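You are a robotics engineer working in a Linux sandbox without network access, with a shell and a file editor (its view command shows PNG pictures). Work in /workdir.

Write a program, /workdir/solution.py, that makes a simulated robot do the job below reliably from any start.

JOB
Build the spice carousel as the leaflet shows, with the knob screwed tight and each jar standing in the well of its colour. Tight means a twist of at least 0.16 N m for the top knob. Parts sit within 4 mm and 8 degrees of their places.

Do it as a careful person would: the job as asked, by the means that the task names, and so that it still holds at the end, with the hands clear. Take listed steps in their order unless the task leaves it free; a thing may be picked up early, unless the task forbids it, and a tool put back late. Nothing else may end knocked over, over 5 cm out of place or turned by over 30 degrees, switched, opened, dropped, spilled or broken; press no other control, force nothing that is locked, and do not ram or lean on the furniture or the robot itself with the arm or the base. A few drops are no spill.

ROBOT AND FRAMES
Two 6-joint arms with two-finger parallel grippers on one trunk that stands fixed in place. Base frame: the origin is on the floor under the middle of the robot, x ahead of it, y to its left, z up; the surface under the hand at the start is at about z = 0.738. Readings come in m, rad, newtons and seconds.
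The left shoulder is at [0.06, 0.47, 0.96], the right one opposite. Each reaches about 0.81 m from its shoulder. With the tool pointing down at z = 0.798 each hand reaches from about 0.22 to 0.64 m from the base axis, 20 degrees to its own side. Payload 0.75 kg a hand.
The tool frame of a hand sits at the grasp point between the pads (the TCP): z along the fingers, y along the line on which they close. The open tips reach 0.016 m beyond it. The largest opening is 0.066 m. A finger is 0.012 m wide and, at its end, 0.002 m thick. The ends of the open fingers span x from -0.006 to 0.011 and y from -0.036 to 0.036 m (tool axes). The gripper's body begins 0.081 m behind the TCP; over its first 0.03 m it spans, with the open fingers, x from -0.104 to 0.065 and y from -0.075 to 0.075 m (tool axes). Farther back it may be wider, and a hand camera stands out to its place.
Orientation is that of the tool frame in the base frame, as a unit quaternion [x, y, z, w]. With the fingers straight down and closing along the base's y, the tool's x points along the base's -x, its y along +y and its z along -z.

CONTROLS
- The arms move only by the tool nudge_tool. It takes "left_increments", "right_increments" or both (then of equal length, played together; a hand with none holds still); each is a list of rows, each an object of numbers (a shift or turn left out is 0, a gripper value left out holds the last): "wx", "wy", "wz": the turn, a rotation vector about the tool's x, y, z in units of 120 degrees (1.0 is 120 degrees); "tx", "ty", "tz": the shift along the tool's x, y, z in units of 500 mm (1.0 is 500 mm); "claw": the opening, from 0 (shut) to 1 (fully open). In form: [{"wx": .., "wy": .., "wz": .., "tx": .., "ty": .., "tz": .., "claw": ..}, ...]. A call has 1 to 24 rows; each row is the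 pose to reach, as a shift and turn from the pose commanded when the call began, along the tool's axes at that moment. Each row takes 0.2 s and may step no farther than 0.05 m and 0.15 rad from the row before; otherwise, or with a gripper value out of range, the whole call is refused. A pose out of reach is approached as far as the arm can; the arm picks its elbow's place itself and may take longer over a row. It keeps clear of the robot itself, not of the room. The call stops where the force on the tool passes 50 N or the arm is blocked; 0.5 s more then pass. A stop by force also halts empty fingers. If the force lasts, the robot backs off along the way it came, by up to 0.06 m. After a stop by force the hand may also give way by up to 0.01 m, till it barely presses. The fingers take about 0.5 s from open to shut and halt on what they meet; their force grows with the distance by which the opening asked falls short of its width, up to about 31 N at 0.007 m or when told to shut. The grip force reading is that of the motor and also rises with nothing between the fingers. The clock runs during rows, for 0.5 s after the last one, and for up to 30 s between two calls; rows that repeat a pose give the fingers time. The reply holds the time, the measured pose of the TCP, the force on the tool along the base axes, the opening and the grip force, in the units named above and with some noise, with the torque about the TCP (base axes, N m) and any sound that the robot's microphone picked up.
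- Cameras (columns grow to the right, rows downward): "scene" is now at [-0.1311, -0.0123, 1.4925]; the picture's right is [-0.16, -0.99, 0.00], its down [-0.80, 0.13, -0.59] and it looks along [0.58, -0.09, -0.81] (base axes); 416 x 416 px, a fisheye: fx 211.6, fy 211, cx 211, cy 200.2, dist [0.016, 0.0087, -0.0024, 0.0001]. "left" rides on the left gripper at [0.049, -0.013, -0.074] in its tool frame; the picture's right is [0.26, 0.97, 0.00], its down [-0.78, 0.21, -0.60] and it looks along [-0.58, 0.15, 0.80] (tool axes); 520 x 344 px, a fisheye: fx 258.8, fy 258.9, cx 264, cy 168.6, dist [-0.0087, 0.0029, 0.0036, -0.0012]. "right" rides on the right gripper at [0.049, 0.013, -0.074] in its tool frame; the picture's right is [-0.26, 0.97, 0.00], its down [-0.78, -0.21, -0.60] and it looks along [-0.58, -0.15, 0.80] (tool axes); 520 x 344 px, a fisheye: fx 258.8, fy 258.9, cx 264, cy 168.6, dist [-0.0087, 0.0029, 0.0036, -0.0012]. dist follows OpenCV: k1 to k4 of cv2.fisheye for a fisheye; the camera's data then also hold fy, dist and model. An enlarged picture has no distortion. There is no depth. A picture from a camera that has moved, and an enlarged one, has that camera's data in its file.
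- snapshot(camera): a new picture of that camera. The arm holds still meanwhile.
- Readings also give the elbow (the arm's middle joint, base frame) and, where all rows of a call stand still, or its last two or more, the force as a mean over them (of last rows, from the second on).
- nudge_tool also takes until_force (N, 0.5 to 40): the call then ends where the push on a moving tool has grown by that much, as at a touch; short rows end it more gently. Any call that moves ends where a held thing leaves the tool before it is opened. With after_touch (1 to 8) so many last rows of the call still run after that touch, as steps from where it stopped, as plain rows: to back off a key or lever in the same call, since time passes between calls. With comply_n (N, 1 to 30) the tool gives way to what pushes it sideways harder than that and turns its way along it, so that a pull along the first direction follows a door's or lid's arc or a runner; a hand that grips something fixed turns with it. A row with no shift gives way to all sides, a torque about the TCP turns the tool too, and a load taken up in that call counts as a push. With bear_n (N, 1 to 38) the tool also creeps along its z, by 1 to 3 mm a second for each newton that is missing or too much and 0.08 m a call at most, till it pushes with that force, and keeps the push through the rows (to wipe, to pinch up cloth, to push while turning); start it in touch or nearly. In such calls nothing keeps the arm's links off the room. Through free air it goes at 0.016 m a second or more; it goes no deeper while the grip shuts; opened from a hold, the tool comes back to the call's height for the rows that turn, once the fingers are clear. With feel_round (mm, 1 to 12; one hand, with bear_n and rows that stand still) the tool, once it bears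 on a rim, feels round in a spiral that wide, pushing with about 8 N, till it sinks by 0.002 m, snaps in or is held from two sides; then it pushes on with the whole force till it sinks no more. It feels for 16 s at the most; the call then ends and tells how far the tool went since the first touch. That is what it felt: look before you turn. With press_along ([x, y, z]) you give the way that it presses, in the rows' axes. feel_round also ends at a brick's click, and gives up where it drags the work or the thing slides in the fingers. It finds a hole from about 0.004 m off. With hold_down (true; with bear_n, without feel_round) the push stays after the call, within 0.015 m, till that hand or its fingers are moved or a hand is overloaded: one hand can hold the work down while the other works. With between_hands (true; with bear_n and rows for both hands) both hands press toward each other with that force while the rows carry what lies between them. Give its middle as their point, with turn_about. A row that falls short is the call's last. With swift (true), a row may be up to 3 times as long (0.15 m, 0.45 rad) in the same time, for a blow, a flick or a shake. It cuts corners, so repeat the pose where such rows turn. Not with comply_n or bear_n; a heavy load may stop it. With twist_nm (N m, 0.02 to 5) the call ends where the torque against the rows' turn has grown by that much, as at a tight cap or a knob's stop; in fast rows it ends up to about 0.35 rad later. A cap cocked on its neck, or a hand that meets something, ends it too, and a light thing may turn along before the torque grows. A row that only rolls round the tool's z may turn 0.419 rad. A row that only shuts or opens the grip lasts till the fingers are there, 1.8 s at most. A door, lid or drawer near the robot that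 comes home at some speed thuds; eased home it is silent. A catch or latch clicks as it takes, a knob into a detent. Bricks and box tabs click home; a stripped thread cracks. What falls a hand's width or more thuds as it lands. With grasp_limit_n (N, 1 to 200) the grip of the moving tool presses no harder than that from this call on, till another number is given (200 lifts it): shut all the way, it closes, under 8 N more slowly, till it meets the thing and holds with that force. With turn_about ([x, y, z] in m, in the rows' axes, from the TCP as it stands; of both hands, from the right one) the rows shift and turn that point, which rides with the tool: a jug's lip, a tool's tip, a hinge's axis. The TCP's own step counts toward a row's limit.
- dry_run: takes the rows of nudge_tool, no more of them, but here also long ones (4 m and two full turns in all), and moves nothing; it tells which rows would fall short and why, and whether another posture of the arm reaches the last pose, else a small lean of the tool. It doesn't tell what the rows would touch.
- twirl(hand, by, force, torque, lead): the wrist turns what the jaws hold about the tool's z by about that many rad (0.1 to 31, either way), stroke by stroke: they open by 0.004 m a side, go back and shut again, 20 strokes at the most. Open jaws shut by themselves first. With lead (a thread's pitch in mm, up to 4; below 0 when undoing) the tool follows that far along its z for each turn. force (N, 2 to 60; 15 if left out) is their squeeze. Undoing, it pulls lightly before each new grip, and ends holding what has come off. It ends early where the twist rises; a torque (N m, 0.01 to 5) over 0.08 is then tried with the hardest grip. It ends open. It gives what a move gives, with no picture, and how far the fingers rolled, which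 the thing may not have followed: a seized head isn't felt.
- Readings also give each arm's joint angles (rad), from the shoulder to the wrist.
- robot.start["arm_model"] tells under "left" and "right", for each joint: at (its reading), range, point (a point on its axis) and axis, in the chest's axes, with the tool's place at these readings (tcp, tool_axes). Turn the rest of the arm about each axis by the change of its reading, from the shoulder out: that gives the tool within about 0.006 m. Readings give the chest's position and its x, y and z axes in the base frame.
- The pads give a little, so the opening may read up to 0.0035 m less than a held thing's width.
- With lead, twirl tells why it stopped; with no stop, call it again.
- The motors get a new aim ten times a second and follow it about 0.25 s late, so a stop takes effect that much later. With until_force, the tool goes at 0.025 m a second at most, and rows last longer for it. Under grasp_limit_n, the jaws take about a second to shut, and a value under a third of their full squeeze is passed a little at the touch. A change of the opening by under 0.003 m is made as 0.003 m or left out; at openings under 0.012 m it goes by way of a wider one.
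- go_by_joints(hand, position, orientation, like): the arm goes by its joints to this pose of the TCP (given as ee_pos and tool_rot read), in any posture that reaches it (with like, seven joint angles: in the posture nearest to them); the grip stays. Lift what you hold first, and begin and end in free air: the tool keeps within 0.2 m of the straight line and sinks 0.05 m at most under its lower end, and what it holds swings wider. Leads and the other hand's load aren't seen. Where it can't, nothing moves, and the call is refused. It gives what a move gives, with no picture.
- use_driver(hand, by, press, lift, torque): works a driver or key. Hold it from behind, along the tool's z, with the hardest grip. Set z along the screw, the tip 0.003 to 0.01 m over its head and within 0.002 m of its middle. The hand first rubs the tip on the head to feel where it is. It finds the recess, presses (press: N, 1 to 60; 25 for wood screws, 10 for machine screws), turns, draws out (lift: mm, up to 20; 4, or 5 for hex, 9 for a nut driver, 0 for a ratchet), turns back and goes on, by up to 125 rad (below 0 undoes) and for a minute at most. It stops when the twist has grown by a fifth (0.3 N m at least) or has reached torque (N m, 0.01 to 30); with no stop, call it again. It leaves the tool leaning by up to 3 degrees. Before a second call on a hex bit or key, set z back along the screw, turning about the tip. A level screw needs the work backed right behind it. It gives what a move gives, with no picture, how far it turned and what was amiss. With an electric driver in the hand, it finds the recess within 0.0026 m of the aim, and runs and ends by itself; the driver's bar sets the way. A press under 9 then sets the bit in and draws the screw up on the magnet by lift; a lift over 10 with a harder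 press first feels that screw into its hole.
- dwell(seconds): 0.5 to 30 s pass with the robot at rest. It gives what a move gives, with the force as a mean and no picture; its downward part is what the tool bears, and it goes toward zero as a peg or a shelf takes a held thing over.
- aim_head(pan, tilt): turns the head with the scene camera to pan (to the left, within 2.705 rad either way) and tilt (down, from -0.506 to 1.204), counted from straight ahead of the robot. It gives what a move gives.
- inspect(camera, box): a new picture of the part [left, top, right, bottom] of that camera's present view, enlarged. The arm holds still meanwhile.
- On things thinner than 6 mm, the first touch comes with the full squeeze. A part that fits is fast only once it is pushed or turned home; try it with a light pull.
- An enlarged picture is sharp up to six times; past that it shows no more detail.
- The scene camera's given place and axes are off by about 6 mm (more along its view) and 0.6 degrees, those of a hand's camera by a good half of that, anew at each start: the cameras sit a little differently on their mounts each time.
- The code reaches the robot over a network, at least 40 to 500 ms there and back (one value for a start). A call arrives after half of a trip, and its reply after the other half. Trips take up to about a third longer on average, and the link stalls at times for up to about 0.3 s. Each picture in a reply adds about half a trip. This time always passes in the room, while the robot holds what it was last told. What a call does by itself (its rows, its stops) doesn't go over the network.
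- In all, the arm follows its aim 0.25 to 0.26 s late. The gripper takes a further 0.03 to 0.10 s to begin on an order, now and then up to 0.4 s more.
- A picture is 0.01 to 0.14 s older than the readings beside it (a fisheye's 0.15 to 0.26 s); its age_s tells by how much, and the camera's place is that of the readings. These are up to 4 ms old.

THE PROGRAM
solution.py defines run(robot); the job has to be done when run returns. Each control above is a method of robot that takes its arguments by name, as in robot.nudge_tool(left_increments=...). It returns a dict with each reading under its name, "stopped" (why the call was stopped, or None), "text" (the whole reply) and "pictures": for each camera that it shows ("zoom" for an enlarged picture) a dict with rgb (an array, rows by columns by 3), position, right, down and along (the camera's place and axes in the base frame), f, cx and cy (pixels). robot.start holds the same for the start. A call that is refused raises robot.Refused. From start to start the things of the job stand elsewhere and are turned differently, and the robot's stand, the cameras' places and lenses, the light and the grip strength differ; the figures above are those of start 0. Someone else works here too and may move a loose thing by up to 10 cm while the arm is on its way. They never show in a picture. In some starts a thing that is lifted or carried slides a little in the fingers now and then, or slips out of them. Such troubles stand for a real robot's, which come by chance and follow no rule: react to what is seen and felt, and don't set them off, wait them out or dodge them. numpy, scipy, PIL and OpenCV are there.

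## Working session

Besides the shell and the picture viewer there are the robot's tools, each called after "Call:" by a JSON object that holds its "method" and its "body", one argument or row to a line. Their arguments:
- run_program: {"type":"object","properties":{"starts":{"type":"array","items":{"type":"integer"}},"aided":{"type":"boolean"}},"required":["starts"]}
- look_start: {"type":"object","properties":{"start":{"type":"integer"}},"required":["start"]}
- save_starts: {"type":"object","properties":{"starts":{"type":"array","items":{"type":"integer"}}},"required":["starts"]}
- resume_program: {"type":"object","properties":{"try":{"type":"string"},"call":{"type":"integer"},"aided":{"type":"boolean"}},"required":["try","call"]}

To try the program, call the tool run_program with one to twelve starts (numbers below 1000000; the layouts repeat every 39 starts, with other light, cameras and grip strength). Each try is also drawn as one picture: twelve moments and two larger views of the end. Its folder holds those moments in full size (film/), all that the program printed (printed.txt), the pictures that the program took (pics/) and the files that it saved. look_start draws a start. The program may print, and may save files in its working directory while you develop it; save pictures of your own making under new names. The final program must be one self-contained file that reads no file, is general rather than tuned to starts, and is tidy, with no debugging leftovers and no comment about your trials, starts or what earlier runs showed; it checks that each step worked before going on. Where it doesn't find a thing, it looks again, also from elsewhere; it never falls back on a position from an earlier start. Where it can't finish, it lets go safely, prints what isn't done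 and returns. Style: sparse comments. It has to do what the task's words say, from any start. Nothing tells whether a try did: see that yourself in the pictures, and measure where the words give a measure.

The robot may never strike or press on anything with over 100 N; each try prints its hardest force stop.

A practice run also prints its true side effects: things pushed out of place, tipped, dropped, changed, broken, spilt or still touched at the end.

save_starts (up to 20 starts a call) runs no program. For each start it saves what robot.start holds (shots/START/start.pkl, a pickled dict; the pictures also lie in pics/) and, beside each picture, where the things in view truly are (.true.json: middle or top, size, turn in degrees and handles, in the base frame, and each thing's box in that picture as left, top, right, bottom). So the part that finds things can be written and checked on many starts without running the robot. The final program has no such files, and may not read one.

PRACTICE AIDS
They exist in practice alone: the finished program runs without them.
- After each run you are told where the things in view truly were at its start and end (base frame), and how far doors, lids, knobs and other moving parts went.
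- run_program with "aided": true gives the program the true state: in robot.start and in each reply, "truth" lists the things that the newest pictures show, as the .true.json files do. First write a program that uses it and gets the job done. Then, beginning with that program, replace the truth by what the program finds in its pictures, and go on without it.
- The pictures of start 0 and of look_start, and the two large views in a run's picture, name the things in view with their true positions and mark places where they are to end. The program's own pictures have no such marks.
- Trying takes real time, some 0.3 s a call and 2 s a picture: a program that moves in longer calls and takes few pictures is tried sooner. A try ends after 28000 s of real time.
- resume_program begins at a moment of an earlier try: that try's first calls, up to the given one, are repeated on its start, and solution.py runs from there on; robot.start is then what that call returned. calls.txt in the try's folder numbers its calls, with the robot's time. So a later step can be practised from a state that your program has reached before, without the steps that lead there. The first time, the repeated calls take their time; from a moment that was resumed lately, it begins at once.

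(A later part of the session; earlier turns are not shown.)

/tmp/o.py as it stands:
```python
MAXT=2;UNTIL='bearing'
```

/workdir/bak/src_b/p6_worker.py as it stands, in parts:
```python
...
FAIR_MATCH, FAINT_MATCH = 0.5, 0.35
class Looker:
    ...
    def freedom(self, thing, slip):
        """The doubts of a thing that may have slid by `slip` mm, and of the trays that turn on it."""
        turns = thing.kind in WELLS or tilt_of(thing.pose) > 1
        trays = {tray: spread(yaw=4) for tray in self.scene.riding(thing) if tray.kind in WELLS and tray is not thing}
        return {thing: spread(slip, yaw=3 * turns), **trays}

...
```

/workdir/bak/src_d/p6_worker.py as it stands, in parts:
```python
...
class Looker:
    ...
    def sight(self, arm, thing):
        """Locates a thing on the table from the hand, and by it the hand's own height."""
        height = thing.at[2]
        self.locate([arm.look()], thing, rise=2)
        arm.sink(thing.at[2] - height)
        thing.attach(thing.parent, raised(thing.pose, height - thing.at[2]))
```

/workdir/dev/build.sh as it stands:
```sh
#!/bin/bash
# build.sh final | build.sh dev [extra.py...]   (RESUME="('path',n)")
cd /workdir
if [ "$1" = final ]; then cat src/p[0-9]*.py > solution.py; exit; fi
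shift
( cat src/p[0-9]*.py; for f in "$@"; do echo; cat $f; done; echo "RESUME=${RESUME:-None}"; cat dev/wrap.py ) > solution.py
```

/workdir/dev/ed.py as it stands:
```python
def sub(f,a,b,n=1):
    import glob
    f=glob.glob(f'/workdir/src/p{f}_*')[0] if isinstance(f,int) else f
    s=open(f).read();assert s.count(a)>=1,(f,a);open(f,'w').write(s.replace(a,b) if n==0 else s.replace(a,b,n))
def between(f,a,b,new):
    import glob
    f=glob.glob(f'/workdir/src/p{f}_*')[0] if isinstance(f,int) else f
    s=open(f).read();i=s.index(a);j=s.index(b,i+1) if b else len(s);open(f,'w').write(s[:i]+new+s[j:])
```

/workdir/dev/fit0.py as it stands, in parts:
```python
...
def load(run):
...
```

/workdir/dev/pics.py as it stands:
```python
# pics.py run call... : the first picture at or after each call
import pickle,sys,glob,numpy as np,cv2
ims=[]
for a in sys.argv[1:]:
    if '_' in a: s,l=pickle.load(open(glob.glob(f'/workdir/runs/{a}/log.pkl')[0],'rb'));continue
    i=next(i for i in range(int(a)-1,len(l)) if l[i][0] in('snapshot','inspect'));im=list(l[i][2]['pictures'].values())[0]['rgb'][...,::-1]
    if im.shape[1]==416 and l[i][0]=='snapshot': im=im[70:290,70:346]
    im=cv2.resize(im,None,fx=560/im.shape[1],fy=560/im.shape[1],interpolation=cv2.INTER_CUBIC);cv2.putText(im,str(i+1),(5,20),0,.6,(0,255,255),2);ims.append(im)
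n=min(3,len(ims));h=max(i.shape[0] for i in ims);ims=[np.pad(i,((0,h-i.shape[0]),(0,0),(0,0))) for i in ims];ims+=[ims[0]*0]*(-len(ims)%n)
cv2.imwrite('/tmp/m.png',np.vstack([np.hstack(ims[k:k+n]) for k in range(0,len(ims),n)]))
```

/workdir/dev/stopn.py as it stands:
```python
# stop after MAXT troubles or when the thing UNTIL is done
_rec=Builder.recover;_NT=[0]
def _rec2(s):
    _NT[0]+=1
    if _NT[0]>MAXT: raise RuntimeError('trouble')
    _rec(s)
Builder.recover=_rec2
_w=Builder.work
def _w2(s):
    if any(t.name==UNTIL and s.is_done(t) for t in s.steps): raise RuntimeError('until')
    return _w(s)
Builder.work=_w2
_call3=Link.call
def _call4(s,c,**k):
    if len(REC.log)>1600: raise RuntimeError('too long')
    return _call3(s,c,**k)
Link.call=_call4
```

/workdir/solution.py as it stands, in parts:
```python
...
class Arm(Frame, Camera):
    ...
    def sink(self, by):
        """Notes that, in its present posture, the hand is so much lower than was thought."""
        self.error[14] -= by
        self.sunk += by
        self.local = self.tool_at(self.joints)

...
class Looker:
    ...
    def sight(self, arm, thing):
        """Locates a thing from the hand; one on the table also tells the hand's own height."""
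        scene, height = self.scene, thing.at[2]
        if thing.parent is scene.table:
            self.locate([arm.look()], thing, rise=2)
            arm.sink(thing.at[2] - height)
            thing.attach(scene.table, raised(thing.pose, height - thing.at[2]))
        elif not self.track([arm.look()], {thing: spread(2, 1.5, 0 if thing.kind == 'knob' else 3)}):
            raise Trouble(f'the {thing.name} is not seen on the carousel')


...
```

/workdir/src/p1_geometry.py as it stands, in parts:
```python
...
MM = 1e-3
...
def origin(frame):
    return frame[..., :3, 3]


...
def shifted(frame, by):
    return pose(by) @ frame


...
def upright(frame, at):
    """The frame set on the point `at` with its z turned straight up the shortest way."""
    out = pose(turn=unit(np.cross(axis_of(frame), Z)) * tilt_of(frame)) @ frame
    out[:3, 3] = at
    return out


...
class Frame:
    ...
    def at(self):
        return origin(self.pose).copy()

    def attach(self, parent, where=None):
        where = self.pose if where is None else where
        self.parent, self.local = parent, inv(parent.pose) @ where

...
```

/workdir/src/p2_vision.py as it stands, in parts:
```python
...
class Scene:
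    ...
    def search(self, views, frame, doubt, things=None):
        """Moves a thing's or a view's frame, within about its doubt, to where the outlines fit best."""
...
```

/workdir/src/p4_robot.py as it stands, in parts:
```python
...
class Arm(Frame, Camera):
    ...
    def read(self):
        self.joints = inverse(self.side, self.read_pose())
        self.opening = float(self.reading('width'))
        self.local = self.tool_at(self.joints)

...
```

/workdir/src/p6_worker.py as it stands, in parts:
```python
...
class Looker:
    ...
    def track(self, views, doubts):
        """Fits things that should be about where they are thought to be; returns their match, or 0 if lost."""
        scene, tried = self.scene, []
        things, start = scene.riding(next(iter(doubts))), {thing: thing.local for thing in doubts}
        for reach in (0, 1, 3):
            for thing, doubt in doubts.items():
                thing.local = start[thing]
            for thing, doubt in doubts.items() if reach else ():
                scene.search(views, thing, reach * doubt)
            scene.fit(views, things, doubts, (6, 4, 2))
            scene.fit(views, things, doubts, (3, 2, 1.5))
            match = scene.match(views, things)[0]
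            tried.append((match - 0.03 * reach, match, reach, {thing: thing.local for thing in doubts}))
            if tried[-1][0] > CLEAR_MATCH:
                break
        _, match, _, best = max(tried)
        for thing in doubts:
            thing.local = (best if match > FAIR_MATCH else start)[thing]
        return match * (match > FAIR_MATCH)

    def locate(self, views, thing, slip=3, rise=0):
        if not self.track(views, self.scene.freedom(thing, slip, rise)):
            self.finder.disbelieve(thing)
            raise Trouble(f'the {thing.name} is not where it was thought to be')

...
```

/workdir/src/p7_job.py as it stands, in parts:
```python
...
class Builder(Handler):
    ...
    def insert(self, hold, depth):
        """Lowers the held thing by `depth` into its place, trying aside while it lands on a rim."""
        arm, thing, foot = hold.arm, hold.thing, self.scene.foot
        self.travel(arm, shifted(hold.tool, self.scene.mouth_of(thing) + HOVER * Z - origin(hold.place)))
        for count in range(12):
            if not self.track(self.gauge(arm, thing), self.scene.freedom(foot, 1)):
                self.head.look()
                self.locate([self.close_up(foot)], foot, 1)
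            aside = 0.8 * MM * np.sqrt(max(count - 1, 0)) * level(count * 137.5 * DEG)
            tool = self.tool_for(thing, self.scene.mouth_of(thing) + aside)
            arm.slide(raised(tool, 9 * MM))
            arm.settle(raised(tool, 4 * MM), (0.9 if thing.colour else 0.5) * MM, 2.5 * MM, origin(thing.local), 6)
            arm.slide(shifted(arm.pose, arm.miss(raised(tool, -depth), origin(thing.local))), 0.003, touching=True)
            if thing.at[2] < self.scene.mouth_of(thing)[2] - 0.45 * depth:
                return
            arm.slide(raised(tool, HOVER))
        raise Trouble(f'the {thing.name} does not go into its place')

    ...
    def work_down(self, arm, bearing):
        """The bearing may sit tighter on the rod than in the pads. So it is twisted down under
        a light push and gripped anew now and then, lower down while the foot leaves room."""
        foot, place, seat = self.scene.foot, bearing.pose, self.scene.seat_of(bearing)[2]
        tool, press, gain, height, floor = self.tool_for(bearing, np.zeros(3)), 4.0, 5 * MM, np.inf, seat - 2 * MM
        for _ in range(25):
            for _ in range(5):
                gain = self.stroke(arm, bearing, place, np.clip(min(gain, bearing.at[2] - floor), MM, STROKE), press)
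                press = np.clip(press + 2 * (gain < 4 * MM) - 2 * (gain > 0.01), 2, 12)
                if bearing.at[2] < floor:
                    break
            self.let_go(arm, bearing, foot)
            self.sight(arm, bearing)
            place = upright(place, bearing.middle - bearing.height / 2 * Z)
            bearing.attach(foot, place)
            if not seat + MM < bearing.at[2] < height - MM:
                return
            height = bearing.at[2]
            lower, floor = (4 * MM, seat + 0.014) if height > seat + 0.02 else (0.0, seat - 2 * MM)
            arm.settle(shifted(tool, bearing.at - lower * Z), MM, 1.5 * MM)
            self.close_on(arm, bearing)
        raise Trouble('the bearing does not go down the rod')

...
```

```bash
cd /workdir && for r in 19 20 18; do awk '/work_down/{f=1} f' runs/042_start$r/trace.txt | grep 'track [lr] ' | sed 's/.*tilt \([0-9.]*\) .*\] \([0-9]*\)$/\1:\2/' | tr '\n' ' '; echo; done; grep -B7 -A0 TROUBLE runs/042_start18/trace.txt | cut -c1-170;  grep 'FOUND\|MISS' runs/042_start18/trace.txt; grep -B22 TROUBLE runs/040_start17/trace.txt | cut -c1-140 | head -14; grep -B8 'missed' runs/040_start20/trace.txt | cut -c1-150
```

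```text
1.3:1 3.7:4 6.4:7 6.4:7 6.8:7 6.8:7 6.8:7 5.9:6 0.9:1 1.0:1 
0.6:1 1.6:1 1.6:2 2.5:2 2.8:3 3.0:3 2.8:3 1.9:1 0.6:1 
1.5:2 2.3:2 2.7:3 2.9:3 2.5:3 2.8:3 2.4:3 2.2:2 0.3:0 
24  track s ok m 0.94 sh 1.0 ; green jar [-0.1 -0.3 0.] yaw -0.0 tilt 0.0 h 0.0 |T [7.3 2. -9.] 0
25  track s ok m 0.95 sh 1.0 ; blue jar [-0.2 -0.1 0.] yaw -0.0 tilt 0.0 h -0.0 |T [4.8 -2.9 -9.] 0
26  track s ok m 0.95 sh 1.0 ; purple jar [-0.1 -0.2 0.] yaw -0.0 tilt 0.0 h 0.0 |T [8.9 3.8 -9.] 0
32  track s ok m 0.95 sh 1.0 ; green jar [-0. -0. 0.] yaw -0.0 tilt 0.0 h 0.0 |T [7.3 2. -9.] 0
33  track s ok m 0.95 sh 1.0 ; blue jar [-0. 0. 0.] yaw -0.0 tilt 0.0 h -0.0 |T [4.8 -2.9 -9.] 0
34  track s ok m 0.94 sh 1.0 ; purple jar [-0. 0. 0.] yaw -0.0 tilt 0.0 h 0.0 |T [8.9 3.8 -9.] 0
39  track s LOST m 0.03 sh 1.0 ; foot [0. 0. 0.] yaw -0.0 tilt 0.0 h 0.0 |T [70.1 -41.4 -2.6] 0
39  TROUBLE the foot is not where it was thought to be
191  FOUND yellow jar [0.31 0.14 0.75] |T [0. -2.2 -1.3] 0
776   settle 1 [0.5 -0.1 -1.1]
777   slide [0.5 0.1 -4.4] F [9.4 -13.5 3.3] h 210.3 |T [3.5 -2.4 -1.1] 0
780   track l ok m 0.78 sh 0.9 ; knob [0.3 -0. -0.3] yaw -0.0 tilt 0.1 h 223.3 |T [4.2 -2.6 -1.1] 0
780   track l ok m 0.66 sh 0.6 ; foot [-0.2 0. -0.] yaw -0.0 tilt 0.0 h -2.5 |T [1.2 -0.9 -1.2] 0 ; large tray [-0.2 0. -0.] yaw -0.0 tilt 0
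788   settle 7 [0.7 0.5 -0.8]
789   slide [0.5 0.3 -4.] F [9.5 -13.7 3.4] h 210.0 |T [3.8 -2.9 -1.4] 1
792   track l ok m 0.76 sh 1.0 ; knob [0.4 -0.4 0.2] yaw -0.0 tilt 0.1 h 224.6 |T [4.3 -2.7 -0.9] 0
792   track l ok m 0.68 sh 0.6 ; foot [0.3 -0.3 0.] yaw -0.0 tilt 0.0 h -2.5 |T [1.5 -1.1 -1.2] 0 ; large tray [0.3 -0.3 0.] yaw -0.0 tilt 0
800   settle 7 [0.2 -0.4 -1.4]
801   slide [-0.1 0.4 -4.1] F [8.4 -11.1 2.4] h 210.1 |T [4.5 -2.8 -1.4] 1
804   track l ok m 0.77 sh 0.9 ; knob [-0.5 0.4 0.2] yaw 0.0 tilt 0.1 h 223.8 |T [3.9 -3. -1.6] 0
804   track l ok m 0.69 sh 0.6 ; foot [0.4 -0.3 0.] yaw -0.0 tilt 0.0 h -2.5 |T [1.8 -1.4 -1.2] 0 ; large tray [0.4 -0.3 0.] yaw -0.0 tilt 0
808   settle 3 [0.4 0.3 -0.5]
809   slide [0.1 0.8 -4.3] F [9. -13.4 3.8] h 210.3 |T [3.7 -2.3 -1.2] 1
172 bring bearing
172  grip bearing left lean 49 at [0.489, 0.252, 0.735] cost 1.5
180   track l ok m 0.87 sh 1.0 ; bearing [-0.9 1.3 -0.5] yaw -0.0 tilt 0.0 h -0.5 |T [-5.9 1.6 0.4] 0
181   settle 1 [0.3 1.5 0.3]
183   track l ok m 0.52 sh 0.8 ; bearing [8.4 -15.8 21.9] yaw -0.0 tilt 0.0 h 21.9 |T [-56.5 -86.1 22.9] 0
184   settle 1 [-0.3 0.1 -1.]
185   settle 1 [-0.2 -0.1 0.2]
186   shut 0.0 21.6
187   TROUBLE the fingers missed the bearing
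```

```bash
cd /workdir && cat > /tmp/t3.py <<'E'
import re,sys,glob,numpy as np
for f in sorted(sum((glob.glob(f'/workdir/runs/{p}/trace.txt') for p in sys.argv[1:]),[])):
    cur=None;out=[]
    for l in list(open(f)):
        if ' insert ' in l: cur=[l.split()[2][:3],0,None,None];out.append(cur);continue
        if cur is None: continue
        if '_down' in l or 'bring' in l or 'TROUBLE' in l: cur=None;continue
        if ' slide ' in l and ' h ' in l: cur[1]+=1
        m=re.search(r'track .*?; (\S+).*?\|T \[(.*?)\]',l)
        if m and cur[1]==0: cur[3 if m[1]=='foot' else 2]=np.array(m[2].split(),float)
    print(f.split('/')[-2].replace('_start','.'),*['%s %d:%.1f'%(c[0],c[1],np.hypot(*(c[2]-c[3])[:2]) if c[2] is not None and c[3] is not None else -1) for c in out if c[0] in('bea','lar','col','sma','kno') or c[1]>1])
E
python3 /tmp/t3.py '038*' '040*'; cp /tmp/t3.py dev/ins.py; python3 dev/pics.py 040_start17 780 
```

```text
038.10 bea 1:0.8 lar 1:0.8 col 1:0.4 sma 1:0.5 kno 2:0.1
038.11 bea 1:0.2 lar 1:0.7 col 2:1.7 sma 1:0.5 kno 2:0.2
038.12 bea 1:0.3 lar 1:0.4 col 1:1.0 sma 1:1.1 kno 1:1.0
038.13 bea 1:0.8 lar 1:0.1 gre 3:0.8 col 1:1.3 sma 1:0.1 kno 1:1.4
038.14 bea 1:1.7 lar 1:0.7 blu 2:1.2 col 1:0.3 sma 1:0.5 kno 1:1.7
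038.15 bea 1:0.9 lar 1:0.4 col 1:0.6 sma 1:1.1 kno 1:1.1
038.2 bea 1:1.7 lar 1:1.1 col 1:0.2 sma 1:1.4 kno 4:0.7
038.8 bea 1:2.4 lar 1:2.0
040.13 bea 3:0.9 lar 1:1.9 col 1:1.4 sma 1:0.7 kno 1:1.1
040.16 bea 1:2.3
040.17 bea 1:2.3 lar 1:1.7 col 1:1.5 sma 1:1.9 kno 12:2.3 kno 1:1.4
040.18 bea 1:0.4
040.19 bea 1:1.2
040.20 bea 1:0.6 lar 1:0.9 whi 2:1.0 col 1:0.0 sma 1:1.4 kno 1:0.4
040.6 bea 1:0.8 lar 1:0.3 col 1:0.9 sma 3:3.2 kno 2:0.8
040.8 bea 2:3.8 lar 1:2.3 col 1:0.4 sma 1:1.1 kno 1:1.2
```

View /tmp/m.png

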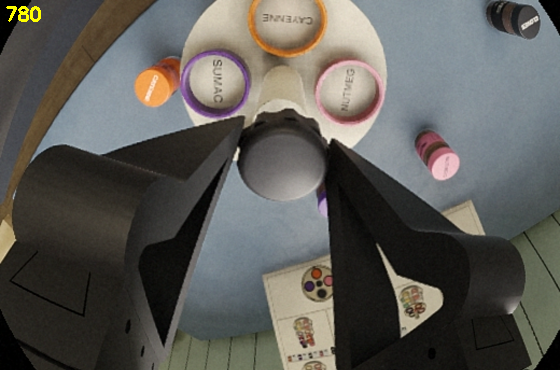

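```bash
cd /workdir && cat > /tmp/e.py <<'E'
exec(open('/workdir/dev/ed.py').read())
sub(7,'''            place = upright(place, bearing.middle - bearing.height / 2 * Z)
            bearing.attach(foot, place)
            if not seat + MM < bearing.at[2] < height - MM:
                return
            height = bearing.at[2]
''','''            if not seat + MM < bearing.at[2] < height - MM:
                return
            place, height = upright(place, bearing.middle - bearing.height / 2 * Z), bearing.at[2]
            if height < seat + 0.08:  # too near the rod for the hand to right a tilt
                bearing.attach(foot, place)
''')
sub(7,"shifted(tool, bearing.at - lower * Z)","shifted(tool, origin(place) - lower * Z)")
sub(7,"for count in range(12):","for count in range(16):")
sub(7,"self.scene.freedom(foot, 1)):","self.scene.freedom(foot, 1.5, 1)):")
sub(7,"aside = 0.8 * MM *","aside = MM *")
sub(6,'''        _, match, _, best = max(tried)
        for thing in doubts:
            thing.local = (best if match > FAIR_MATCH else start)[thing]
        return match * (match > FAIR_MATCH)
''','''        merit, match, _, best = max(tried)
        for thing in doubts:
            thing.local = (best if merit > FAIR_MATCH else start)[thing]
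        return match * (merit > FAIR_MATCH)
''')
sub(6,'''        if not self.track(views, self.scene.freedom(thing, slip, rise)):
''','''        height = thing.at[2]
        if not self.track(views, self.scene.freedom(thing, slip, rise)) or abs(thing.at[2] - height) > 0.012:
''')
E
python3 /tmp/e.py; sed -n '/def locate/,$p' src/p6_worker.py | head -10
```

```text
    def locate(self, views, thing, slip=3, rise=0):
        height = thing.at[2]
        if not self.track(views, self.scene.freedom(thing, slip, rise)) or abs(thing.at[2] - height) > 0.012:
            self.finder.disbelieve(thing)
            raise Trouble(f'the {thing.name} is not where it was thought to be')

    def sight(self, arm, thing):
        """Locates a thing from the hand; one on the table also tells the hand's own height."""
        scene, height = self.scene, thing.at[2]
        if thing.parent is scene.table:
```

```bash
cd /workdir && cat > /tmp/e.py <<'E'
exec(open('/workdir/dev/ed.py').read())
sub(6,'''        height = thing.at[2]
        if not self.track(views, self.scene.freedom(thing, slip, rise)) or abs(thing.at[2] - height) > 0.012:
''','''        if not self.track(views, self.scene.freedom(thing, slip, rise)):
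''')
sub(6,"arm.sink(thing.at[2] - height)","arm.sink(np.clip(thing.at[2] - height, -7 * MM, 7 * MM))")
E
python3 /tmp/e.py; echo "MAXT=5;UNTIL=''" > /tmp/o.py; dev/build.sh dev dev/trace.py /tmp/o.py dev/stopn.py; python3 -c "
exec(open('/workdir/solution.py').read())"
```

```text
(no output)
```

Call:
{"method": "run_program", "body": {
  "starts": [21,22,23,24,25,26,27,28],
  "aided": true
}}

```text
start 21: the program ran to its end; ended at 2145 s after 1132 calls; force stops 0; side effects: none; picture: runs/043_start21/film.png
truly, at the start (base frame, m): carousel foot middle [0.507, 0.096, 0.858], turned -90.0 degrees; thrust bearing middle [0.469, -0.179, 0.753], turned -41.0 degrees; wooden column middle [0.319, -0.054, 0.779], turned 131.0 degrees; paprika jar middle [0.641, 0.166, 0.782], turned 6.0 degrees; turmeric jar middle [0.545, -0.04, 0.782], turned 130.0 degrees; oregano jar middle [0.408, 0.445, 0.782], turned -40.0 degrees; cumin jar middle [0.365, -0.307, 0.782], turned 138.0 degrees; ginger jar middle [0.647, -0.061, 0.782], turned -117.0 degrees; large carousel tray middle [0.597, 0.507, 0.765], turned 55.0 degrees; cayenne jar middle [0.531, -0.111, 0.782], turned 96.0 degrees; sumac jar middle [0.575, 0.288, 0.782], turned 127.0 degrees; cloves jar middle [0.451, -0.044, 0.782], turned -177.0 degrees; nutmeg jar middle [0.338, 0.299, 0.782], turned 58.0 degrees; small carousel tray middle [0.608, -0.318, 0.788], turned 4.0 degrees; top knob middle [0.618, 0.087, 0.758], turned -147.0 degrees
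truly, at the end (base frame, m): carousel foot middle [0.367, 0.065, 0.858], turned -92.0 degrees; paprika jar middle [0.354, 0.009, 0.818], turned 43.0 degrees; turmeric jar middle [0.415, 0.035, 0.818], turned -164.0 degrees; oregano jar middle [0.412, 0.101, 0.818], turned -102.0 degrees; cumin jar middle [0.348, 0.118, 0.818], turned 35.0 degrees; ginger jar middle [0.311, 0.062, 0.818], turned -147.0 degrees; large carousel tray middle [0.368, 0.065, 0.796], turned -14.0 degrees; cayenne jar middle [0.4, 0.028, 0.916], turned 147.0 degrees; sumac jar middle [0.405, 0.096, 0.916], turned 37.0 degrees; cloves jar middle [0.335, 0.103, 0.916], turned 105.0 degrees; nutmeg jar middle [0.331, 0.033, 0.916], turned 128.0 degrees; small carousel tray middle [0.368, 0.065, 0.916], turned 40.0 degrees; top knob middle [0.367, 0.065, 0.967], turned 28.0 degrees
Looking again, since the blue jar is not where it was thought to be.
The carousel is built; the knob took 0.28 N m.
calls 1132 cpu 133

start 22: the program ran to its end; ended at 3109 s after 1445 calls; force stops 0; side effects: nutmeg jar on the floor; picture: runs/043_start22/film.png
truly, at the start (base frame, m): carousel foot middle [0.468, -0.061, 0.846], turned -82.0 degrees; thrust bearing middle [0.393, 0.173, 0.739], turned -157.0 degrees; wooden column middle [0.586, -0.182, 0.766], turned -150.0 degrees; paprika jar middle [0.48, 0.131, 0.769], turned 71.0 degrees; turmeric jar middle [0.466, -0.381, 0.769], turned 144.0 degrees; oregano jar middle [0.413, 0.277, 0.769], turned -158.0 degrees; cumin jar middle [0.665, -0.115, 0.769], turned -159.0 degrees; ginger jar middle [0.581, 0.027, 0.769], turned -76.0 degrees; large carousel tray middle [0.574, 0.376, 0.751], turned 43.0 degrees; cayenne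 jar middle [0.326, -0.114, 0.769], turned -113.0 degrees; sumac jar middle [0.623, -0.043, 0.769], turned -157.0 degrees; cloves jar middle [0.286, 0.115, 0.769], turned 167.0 degrees; nutmeg jar middle [0.381, 0.053, 0.769], turned -141.0 degrees; small carousel tray middle [0.608, -0.361, 0.774], turned -93.0 degrees; top knob middle [0.378, -0.247, 0.744], turned 106.0 degrees
truly, at the end (base frame, m): carousel foot middle [0.354, -0.037, 0.846], turned -90.0 degrees; paprika jar middle [0.363, -0.094, 0.805], turned 121.0 degrees; cumin jar middle [0.314, 0.003, 0.805], turned -170.0 degrees; ginger jar middle [0.303, -0.063, 0.805], turned -31.0 degrees; large carousel tray middle [0.354, -0.037, 0.782], turned 9.0 degrees; cayenne jar middle [0.32, -0.074, 0.904], turned -115.0 degrees; sumac jar middle [0.391, -0.073, 0.904], turned -89.0 degrees; cloves jar middle [0.388, -0.002, 0.904], turned 127.0 degrees; small carousel tray middle [0.354, -0.038, 0.904], turned -44.0 degrees; top knob middle [0.354, -0.037, 0.956], turned -131.0 degrees
Looking again, since the green jar is not where it was thought to be.
Looking again, since the left arm stopped: stopped in row 18 (left hand): the held thing left the tool; the commanded pose is now the measured one.
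Looking again, since a part that is due cannot be seen.
Looking again, since a part that is due cannot be seen.
Looking again, since a part that is due cannot be seen.
Looking again, since the pink jar is not where it was thought to be.
Looking again, since a part that is due cannot be seen.
[('build', 1945), ('_rec2', 2052)] RuntimeError('trouble')
calls 1445 cpu 1401

start 23: the program ran to its end; ended at 1575 s after 1034 calls; force stops 0; side effects: none; picture: runs/043_start23/film.png
truly, at the start (base frame, m): carousel foot middle [0.517, 0.039, 0.854], turned -94.0 degrees; thrust bearing middle [0.385, 0.204, 0.747], turned 27.0 degrees; wooden column middle [0.607, -0.152, 0.774], turned 40.0 degrees; paprika jar middle [0.304, 0.163, 0.777], turned -150.0 degrees; turmeric jar middle [0.374, -0.036, 0.777], turned 114.0 degrees; oregano jar middle [0.375, 0.544, 0.777], turned -25.0 degrees; cumin jar middle [0.31, -0.275, 0.777], turned -108.0 degrees; ginger jar middle [0.299, 0.055, 0.777], turned -142.0 degrees; large carousel tray middle [0.554, 0.442, 0.759], turned 59.0 degrees; cayenne jar middle [0.523, -0.161, 0.777], turned 35.0 degrees; sumac jar middle [0.521, 0.183, 0.777], turned -104.0 degrees; cloves jar middle [0.601, 0.216, 0.777], turned -14.0 degrees; nutmeg jar middle [0.385, 0.39, 0.777], turned -15.0 degrees; small carousel tray middle [0.509, -0.315, 0.782], turned -59.0 degrees; top knob middle [0.304, -0.126, 0.752], turned -106.0 degrees
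truly, at the end (base frame, m): carousel foot middle [0.343, -0.033, 0.854], turned -92.0 degrees; paprika jar middle [0.319, 0.019, 0.813], turned -123.0 degrees; turmeric jar middle [0.285, -0.041, 0.813], turned 110.0 degrees; oregano jar middle [0.333, -0.091, 0.813], turned -140.0 degrees; cumin jar middle [0.393, -0.061, 0.813], turned 169.0 degrees; large carousel tray middle [0.343, -0.033, 0.79], turned -155.0 degrees; cayenne jar middle [0.323, -0.079, 0.913], turned 65.0 degrees; sumac jar middle [0.389, -0.052, 0.913], turned -115.0 degrees; cloves jar middle [0.361, 0.013, 0.913], turned -74.0 degrees; nutmeg jar middle [0.297, -0.014, 0.913], turned -75.0 degrees; small carousel tray middle [0.343, -0.033, 0.913], turned -23.0 degrees; top knob middle [0.343, -0.033, 0.966], turned -61.0 degrees
The carousel is built; the knob took 0.27 N m.
calls 1034 cpu 101

start 24: the program ran to its end; ended at 1729 s after 1075 calls; force stops 0; side effects: none; picture: runs/043_start24/film.png
truly, at the start (base frame, m): carousel foot middle [0.483, -0.156, 0.859], turned -90.0 degrees; thrust bearing middle [0.408, -0.019, 0.747], turned -19.0 degrees; wooden column middle [0.493, -0.041, 0.775], turned -123.0 degrees; paprika jar middle [0.601, -0.026, 0.779], turned 25.0 degrees; turmeric jar middle [0.452, -0.414, 0.779], turned -63.0 degrees; oregano jar middle [0.407, 0.089, 0.779], turned -72.0 degrees; cumin jar middle [0.529, -0.286, 0.779], turned -16.0 degrees; ginger jar middle [0.407, -0.336, 0.779], turned 24.0 degrees; large carousel tray middle [0.54, 0.142, 0.76], turned -88.0 degrees; cayenne jar middle [0.648, -0.261, 0.779], turned 69.0 degrees; sumac jar middle [0.648, -0.159, 0.779], turned -51.0 degrees; cloves jar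 middle [0.3, -0.112, 0.779], turned 92.0 degrees; nutmeg jar middle [0.411, 0.286, 0.779], turned -33.0 degrees; small carousel tray middle [0.617, -0.509, 0.784], turned -5.0 degrees; top knob middle [0.365, -0.252, 0.753], turned -156.0 degrees
truly, at the end (base frame, m): carousel foot middle [0.361, -0.07, 0.859], turned -95.0 degrees; paprika jar middle [0.346, -0.128, 0.816], turned 89.0 degrees; turmeric jar middle [0.412, -0.103, 0.816], turned -119.0 degrees; cumin jar middle [0.34, -0.013, 0.816], turned -51.0 degrees; ginger jar middle [0.303, -0.073, 0.816], turned -28.0 degrees; large carousel tray middle [0.362, -0.07, 0.792], turned -16.0 degrees; cayenne jar middle [0.402, -0.102, 0.919], turned 150.0 degrees; sumac jar middle [0.392, -0.03, 0.92], turned -20.0 degrees; cloves jar middle [0.32, -0.038, 0.92], turned 24.0 degrees; nutmeg jar middle [0.329, -0.112, 0.92], turned -94.0 degrees; small carousel tray middle [0.361, -0.071, 0.919], turned 52.0 degrees; top knob middle [0.361, -0.07, 0.974], turned 87.0 degrees
Looking again, since the left arm stopped: stopped in row 6 (left hand): the held thing left the tool; the commanded pose is now the measured one.
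The carousel is built; the knob took 0.29 N m.
calls 1075 cpu 155

start 25: the program ran to its end; ended at 1711 s after 998 calls; force stops 0; side effects: none; picture: runs/043_start25/film.png
truly, at the start (base frame, m): carousel foot middle [0.456, -0.011, 0.849], turned -95.0 degrees; thrust bearing middle [0.312, 0.063, 0.738], turned -77.0 degrees; wooden column middle [0.626, 0.071, 0.766], turned 49.0 degrees; paprika jar middle [0.306, 0.242, 0.769], turned -34.0 degrees; turmeric jar middle [0.504, -0.318, 0.769], turned 135.0 degrees; oregano jar middle [0.404, 0.333, 0.769], turned 79.0 degrees; cumin jar middle [0.404, -0.284, 0.769], turned 89.0 degrees; ginger jar middle [0.577, -0.113, 0.769], turned 116.0 degrees; large carousel tray middle [0.571, 0.31, 0.751], turned -5.0 degrees; cayenne jar middle [0.51, -0.229, 0.769], turned -157.0 degrees; sumac jar middle [0.443, 0.159, 0.769], turned 26.0 degrees; cloves jar middle [0.307, 0.153, 0.769], turned -103.0 degrees; nutmeg jar middle [0.321, 0.351, 0.769], turned 171.0 degrees; small carousel tray middle [0.65, -0.343, 0.774], turned -11.0 degrees; top knob middle [0.389, -0.36, 0.743], turned 170.0 degrees
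truly, at the end (base frame, m): carousel foot middle [0.384, -0.055, 0.849], turned -87.0 degrees; paprika jar middle [0.328, -0.078, 0.807], turned -67.0 degrees; turmeric jar middle [0.39, -0.116, 0.807], turned -108.0 degrees; oregano jar middle [0.442, -0.069, 0.807], turned -104.0 degrees; ginger jar middle [0.345, -0.01, 0.807], turned 65.0 degrees; large carousel tray middle [0.384, -0.055, 0.783], turned -67.0 degrees; cayenne jar middle [0.407, -0.101, 0.91], turned -95.0 degrees; sumac jar middle [0.429, -0.031, 0.91], turned -104.0 degrees; cloves jar middle [0.359, -0.011, 0.91], turned -121.0 degrees; nutmeg jar middle [0.337, -0.08, 0.91], turned 102.0 degrees; small carousel tray middle [0.383, -0.055, 0.91], turned 28.0 degrees; top knob middle [0.384, -0.055, 0.964], turned -114.0 degrees
Looking again, since the right arm stopped: stopped in row 4 (right hand): the held thing left the tool; the commanded pose is now the measured one.
The carousel is built; the knob took 0.28 N m.
calls 998 cpu 109

start 26: the program ran to its end; ended at 1678 s after 1044 calls; force stops 0; side effects: none; picture: runs/043_start26/film.png
truly, at the start (base frame, m): carousel foot middle [0.47, 0.037, 0.846], turned -97.0 degrees; thrust bearing middle [0.584, 0.003, 0.74], turned 94.0 degrees; wooden column middle [0.353, -0.074, 0.766], turned -46.0 degrees; paprika jar middle [0.282, 0.4, 0.769], turned 29.0 degrees; turmeric jar middle [0.406, -0.174, 0.769], turned 26.0 degrees; oregano jar middle [0.494, 0.181, 0.769], turned -146.0 degrees; cumin jar middle [0.502, -0.132, 0.769], turned -64.0 degrees; ginger jar middle [0.329, 0.084, 0.769], turned 90.0 degrees; large carousel tray middle [0.662, 0.411, 0.752], turned 154.0 degrees; cayenne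 jar middle [0.283, -0.331, 0.769], turned -32.0 degrees; sumac jar middle [0.615, 0.155, 0.769], turned 57.0 degrees; cloves jar middle [0.402, 0.209, 0.769], turned 102.0 degrees; nutmeg jar middle [0.397, 0.278, 0.769], turned 167.0 degrees; small carousel tray middle [0.599, -0.322, 0.774], turned -5.0 degrees; top knob middle [0.37, -0.247, 0.745], turned 93.0 degrees
truly, at the end (base frame, m): carousel foot middle [0.323, -0.015, 0.846], turned -90.0 degrees; paprika jar middle [0.379, -0.024, 0.805], turned 91.0 degrees; oregano jar middle [0.284, 0.028, 0.805], turned -107.0 degrees; cumin jar middle [0.272, -0.039, 0.805], turned -34.0 degrees; ginger jar middle [0.332, -0.072, 0.805], turned 161.0 degrees; large carousel tray middle [0.323, -0.015, 0.783], turned 80.0 degrees; cayenne jar middle [0.359, -0.047, 0.903], turned 66.0 degrees; sumac jar middle [0.356, 0.021, 0.903], turned -4.0 degrees; cloves jar middle [0.286, 0.019, 0.903], turned 94.0 degrees; nutmeg jar middle [0.29, -0.05, 0.903], turned -94.0 degrees; small carousel tray middle [0.323, -0.015, 0.903], turned 48.0 degrees; top knob middle [0.323, -0.014, 0.955], turned -109.0 degrees
Looking again, since the right arm stopped: stopped in row 6 (right hand): the held thing left the tool; the commanded pose is now the measured one.
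The carousel is built; the knob took 0.27 N m.
calls 1044 cpu 149

start 27: the program ran to its end; ended at 1951 s after 1226 calls; force stops 0; side effects: none; picture: runs/043_start27/film.png
truly, at the start (base frame, m): carousel foot middle [0.499, 0.063, 0.847], turned -88.0 degrees; thrust bearing middle [0.349, 0.137, 0.741], turned 40.0 degrees; wooden column middle [0.382, -0.169, 0.768], turned 1.0 degrees; paprika jar middle [0.586, 0.185, 0.771], turned 122.0 degrees; turmeric jar middle [0.5, -0.08, 0.771], turned 93.0 degrees; oregano jar middle [0.384, 0.255, 0.771], turned -18.0 degrees; cumin jar middle [0.326, -0.238, 0.771], turned 142.0 degrees; ginger jar middle [0.647, -0.018, 0.771], turned 154.0 degrees; large carousel tray middle [0.667, 0.357, 0.753], turned -136.0 degrees; cayenne jar middle [0.385, 0.029, 0.771], turned 53.0 degrees; sumac jar middle [0.562, -0.048, 0.771], turned -10.0 degrees; cloves jar middle [0.464, 0.247, 0.771], turned -28.0 degrees; nutmeg jar middle [0.399, 0.422, 0.771], turned 38.0 degrees; small carousel tray middle [0.54, -0.208, 0.776], turned 103.0 degrees; top knob middle [0.305, -0.021, 0.746], turned -113.0 degrees
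truly, at the end (base frame, m): carousel foot middle [0.355, -0.029, 0.847], turned -84.0 degrees; wooden column middle [0.355, -0.028, 0.833], turned 50.0 degrees; paprika jar middle [0.411, -0.037, 0.807], turned 23.0 degrees; oregano jar middle [0.314, 0.011, 0.807], turned 14.0 degrees; cumin jar middle [0.304, -0.055, 0.807], turned 176.0 degrees; ginger jar middle [0.365, -0.085, 0.807], turned -147.0 degrees; large carousel tray middle [0.355, -0.028, 0.784], turned 82.0 degrees; cayenne jar middle [0.386, 0.008, 0.905], turned 2.0 degrees; sumac jar middle [0.317, 0.003, 0.905], turned -80.0 degrees; cloves jar middle [0.323, -0.066, 0.905], turned -47.0 degrees; nutmeg jar middle [0.392, -0.061, 0.905], turned -62.0 degrees; small carousel tray middle [0.355, -0.029, 0.905], turned 140.0 degrees; top knob middle [0.355, -0.029, 0.957], turned 102.0 degrees
Looking again, since the blue jar is not where it was thought to be.
The carousel is built; the knob took 0.28 N m.
calls 1226 cpu 149

start 28: the program ran to its end; ended at 1579 s after 1044 calls; force stops 0; side effects: none; picture: runs/043_start28/film.png
truly, at the start (base frame, m): carousel foot middle [0.484, -0.102, 0.849], turned 62.0 degrees; thrust bearing middle [0.286, -0.115, 0.748], turned 14.0 degrees; wooden column middle [0.359, -0.053, 0.773], turned -161.0 degrees; paprika jar middle [0.292, 0.207, 0.776], turned -60.0 degrees; turmeric jar middle [0.386, -0.468, 0.776], turned 99.0 degrees; oregano jar middle [0.445, 0.29, 0.776], turned 119.0 degrees; cumin jar middle [0.475, -0.248, 0.776], turned -26.0 degrees; ginger jar middle [0.36, -0.282, 0.776], turned -105.0 degrees; large carousel tray middle [0.632, 0.283, 0.76], turned 151.0 degrees; cayenne jar middle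 [0.485, 0.069, 0.776], turned -51.0 degrees; sumac jar middle [0.319, 0.331, 0.776], turned -128.0 degrees; cloves jar middle [0.342, 0.129, 0.776], turned -19.0 degrees; nutmeg jar middle [0.376, 0.236, 0.776], turned -90.0 degrees; small carousel tray middle [0.535, -0.396, 0.781], turned -27.0 degrees; top knob middle [0.35, -0.142, 0.753], turned -83.0 degrees
truly, at the end (base frame, m): carousel foot middle [0.322, -0.03, 0.849], turned 70.0 degrees; wooden column middle [0.323, -0.03, 0.835], turned -141.0 degrees; paprika jar middle [0.376, -0.023, 0.81], turned -119.0 degrees; oregano jar middle [0.275, -0.006, 0.81], turned 120.0 degrees; cumin jar middle [0.285, -0.068, 0.81], turned -7.0 degrees; ginger jar middle [0.348, -0.079, 0.81], turned -25.0 degrees; large carousel tray middle [0.323, -0.03, 0.789], turned 99.0 degrees; cayenne jar middle [0.34, -0.073, 0.903], turned -69.0 degrees; sumac jar middle [0.365, -0.013, 0.903], turned -146.0 degrees; cloves jar middle [0.304, 0.014, 0.903], turned -27.0 degrees; nutmeg jar middle [0.279, -0.047, 0.903], turned -49.0 degrees; small carousel tray middle [0.322, -0.03, 0.903], turned 22.0 degrees; top knob middle [0.322, -0.03, 0.952], turned -146.0 degrees
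Looking again, since the foot is not where it was thought to be.
The carousel is built; the knob took 0.29 N m.
calls 1044 cpu 118
```

```bash
cd /workdir; cat > dev/slips.py <<'E'
import pickle,sys,glob,re,numpy as np
np.set_printoptions(precision=3,suppress=True,linewidth=200)
for f in sorted(sum((glob.glob(f'/workdir/runs/{p}/trace.txt') for p in sys.argv[1:]),[])):
    L=list(open(f));log=None
    for i,l in enumerate(L):
        if 'TROUBLE' in l and ('left the' in l):
            g=[x for x in L[:i] if ' grip ' in x][-1];st=[x for x in L[:i] if re.search(' (insert|set_down|work_down|slide_down|grip) ',x)][-1]
            if '_down' in st and 'set_' not in st: continue
            log=log or pickle.load(open(f.replace('trace.txt','log.pkl'),'rb'))[1];n=int(l.split()[0]);arm='left' if ' left ' in g else 'right'
            fo=[x for x in L[i:] if 'FOUND' in x or 'MISS' in x]
            print(f.split('/')[-2],n,' '.join(g.split()[2:-2]),'|',st.split()[1],re.search(r'\[.*\]',st)[0],'| hand',np.array(log[n-1][2][arm+'_ee_pos']),'|',' '.join(fo[0].split('|')[0].split()[1:]) if fo else '')
E
python3 dev/slips.py '03[5678]*' '04*'; ls runs/043_start22/film
```

```text
036_start6 166 foot right lean 49 at [0.442, -0.104, 0.737] | grip [0.442, -0.104, 0.737] | hand [ 0.354 -0.034  0.786] | FOUND foot [0.38 -0.06 0.74]
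036_start7 635 small tray right lean 14 at [0.536, -0.426, 0.734] | insert [0.391, -0.065, 0.855] | hand [ 0.534 -0.42   1.   ] | FOUND small tray [0.53 -0.42 0.73]
037_start6 216 bearing left lean 49 at [0.416, 0.171, 0.738] | insert [0.353, -0.034, 0.759] | hand [0.431 0.175 0.887] | FOUND bearing [0.42 0.17 0.74]
037_start8 248 bearing left lean 49 at [0.536, 0.264, 0.743] | grip [0.536, 0.264, 0.743] | hand [0.545 0.283 0.772] | FOUND bearing [0.53 -0.06 0.74]
038_start13 944 purple jar left lean 27 at [0.463, 0.342, 0.739] | insert [0.371, -0.079, 0.862] | hand [0.478 0.306 0.914] | FOUND purple jar [0.36 -0.08 0.86]
00_0s.png
01_1526s.png
02_1951s.png
03_2303s.png
04_2457s.png
05_2570s.png
06_2731s.png
07_2825s.png
08_2900s.png
09_2975s.png
10_3050s.png
11_3109s.pngTraceback (most recent call last):
  File "/workdir/dev/slips.py", line 11, in <module>
    print(f.split('/')[-2],n,' '.join(g.split()[2:-2]),'|',st.split()[1],re.search(r'\[.*\]',st)[0],'| hand',np.array(log[n-1][2][arm+'_ee_pos']),'|',' '.join(fo[0].split('|')[0].split()[1:]) if fo else '')
                                                                                                                      ~~~~~~~~~~~^^^^^^^^^^^^^^^
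KeyError: 'right_ee_pos'
```

```bash
cd /workdir && sed -i "s/np.array(log\[n-1\]\[2\]\[arm+'_ee_pos'\])/np.array([e[2][arm+'_ee_pos'] for e in log[:n] if arm+'_ee_pos' in e[2]][-1])/" dev/slips.py; python3 dev/slips.py '04*'; grep -B4 -A3 'left the' runs/043_start22/trace.txt | cut -c1-160
```

```text
040_start13 469 blue jar right lean 38 at [0.636, -0.072, 0.739] | grip [0.636, -0.072, 0.739] | hand [ 0.637 -0.088  0.822] | FOUND blue jar [0.63 -0.07 0.74]
043_start22 1035 pink jar left lean 14 at [0.566, 0.196, 0.737] | insert [0.316, -0.003, 0.871] | hand [0.29  0.051 0.964] | MISSING pink jar
043_start24 141 bearing left lean 14 at [0.407, -0.019, 0.743] | set_down [0.386, 0.196, 0.743] | hand [ 0.409 -0.011  0.87 ] | FOUND bearing [0.41 -0.02 0.74]
043_start25 441 blue jar right lean 64 at [0.406, -0.281, 0.732] | insert [0.413, 0.003, 0.77] | hand [ 0.421 -0.294  0.928] | FOUND blue jar [0.4 -0.28 0.73]
043_start26 440 yellow jar right lean 0 at [0.408, -0.174, 0.731] | insert [0.345, 0.039, 0.768] | hand [ 0.406 -0.173  0.958] | FOUND yellow jar [0.31 -0.29 0.75] lying
1031   shut 0.0422 32.6
1034  track l ok m 0.66 sh 0.8 ; pink jar [0.3 1.3 -0.2] yaw -0.0 tilt 1.5 h 21.4 |T [-1.8 -1.8 16.8] 1
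1034  insert pink jar left lean 14 at [0.316, -0.003, 0.871] cost 0.1
1035   SOUND heard: thud, thud
1035   TROUBLE the left arm stopped: stopped in row 18 (left hand): the held thing left the tool; the commanded pose is now the measured one
1035 recover
1038  slide [0.4 0.5 2.2] F [-0.2 -0.6 -5.]
1038  survey
```

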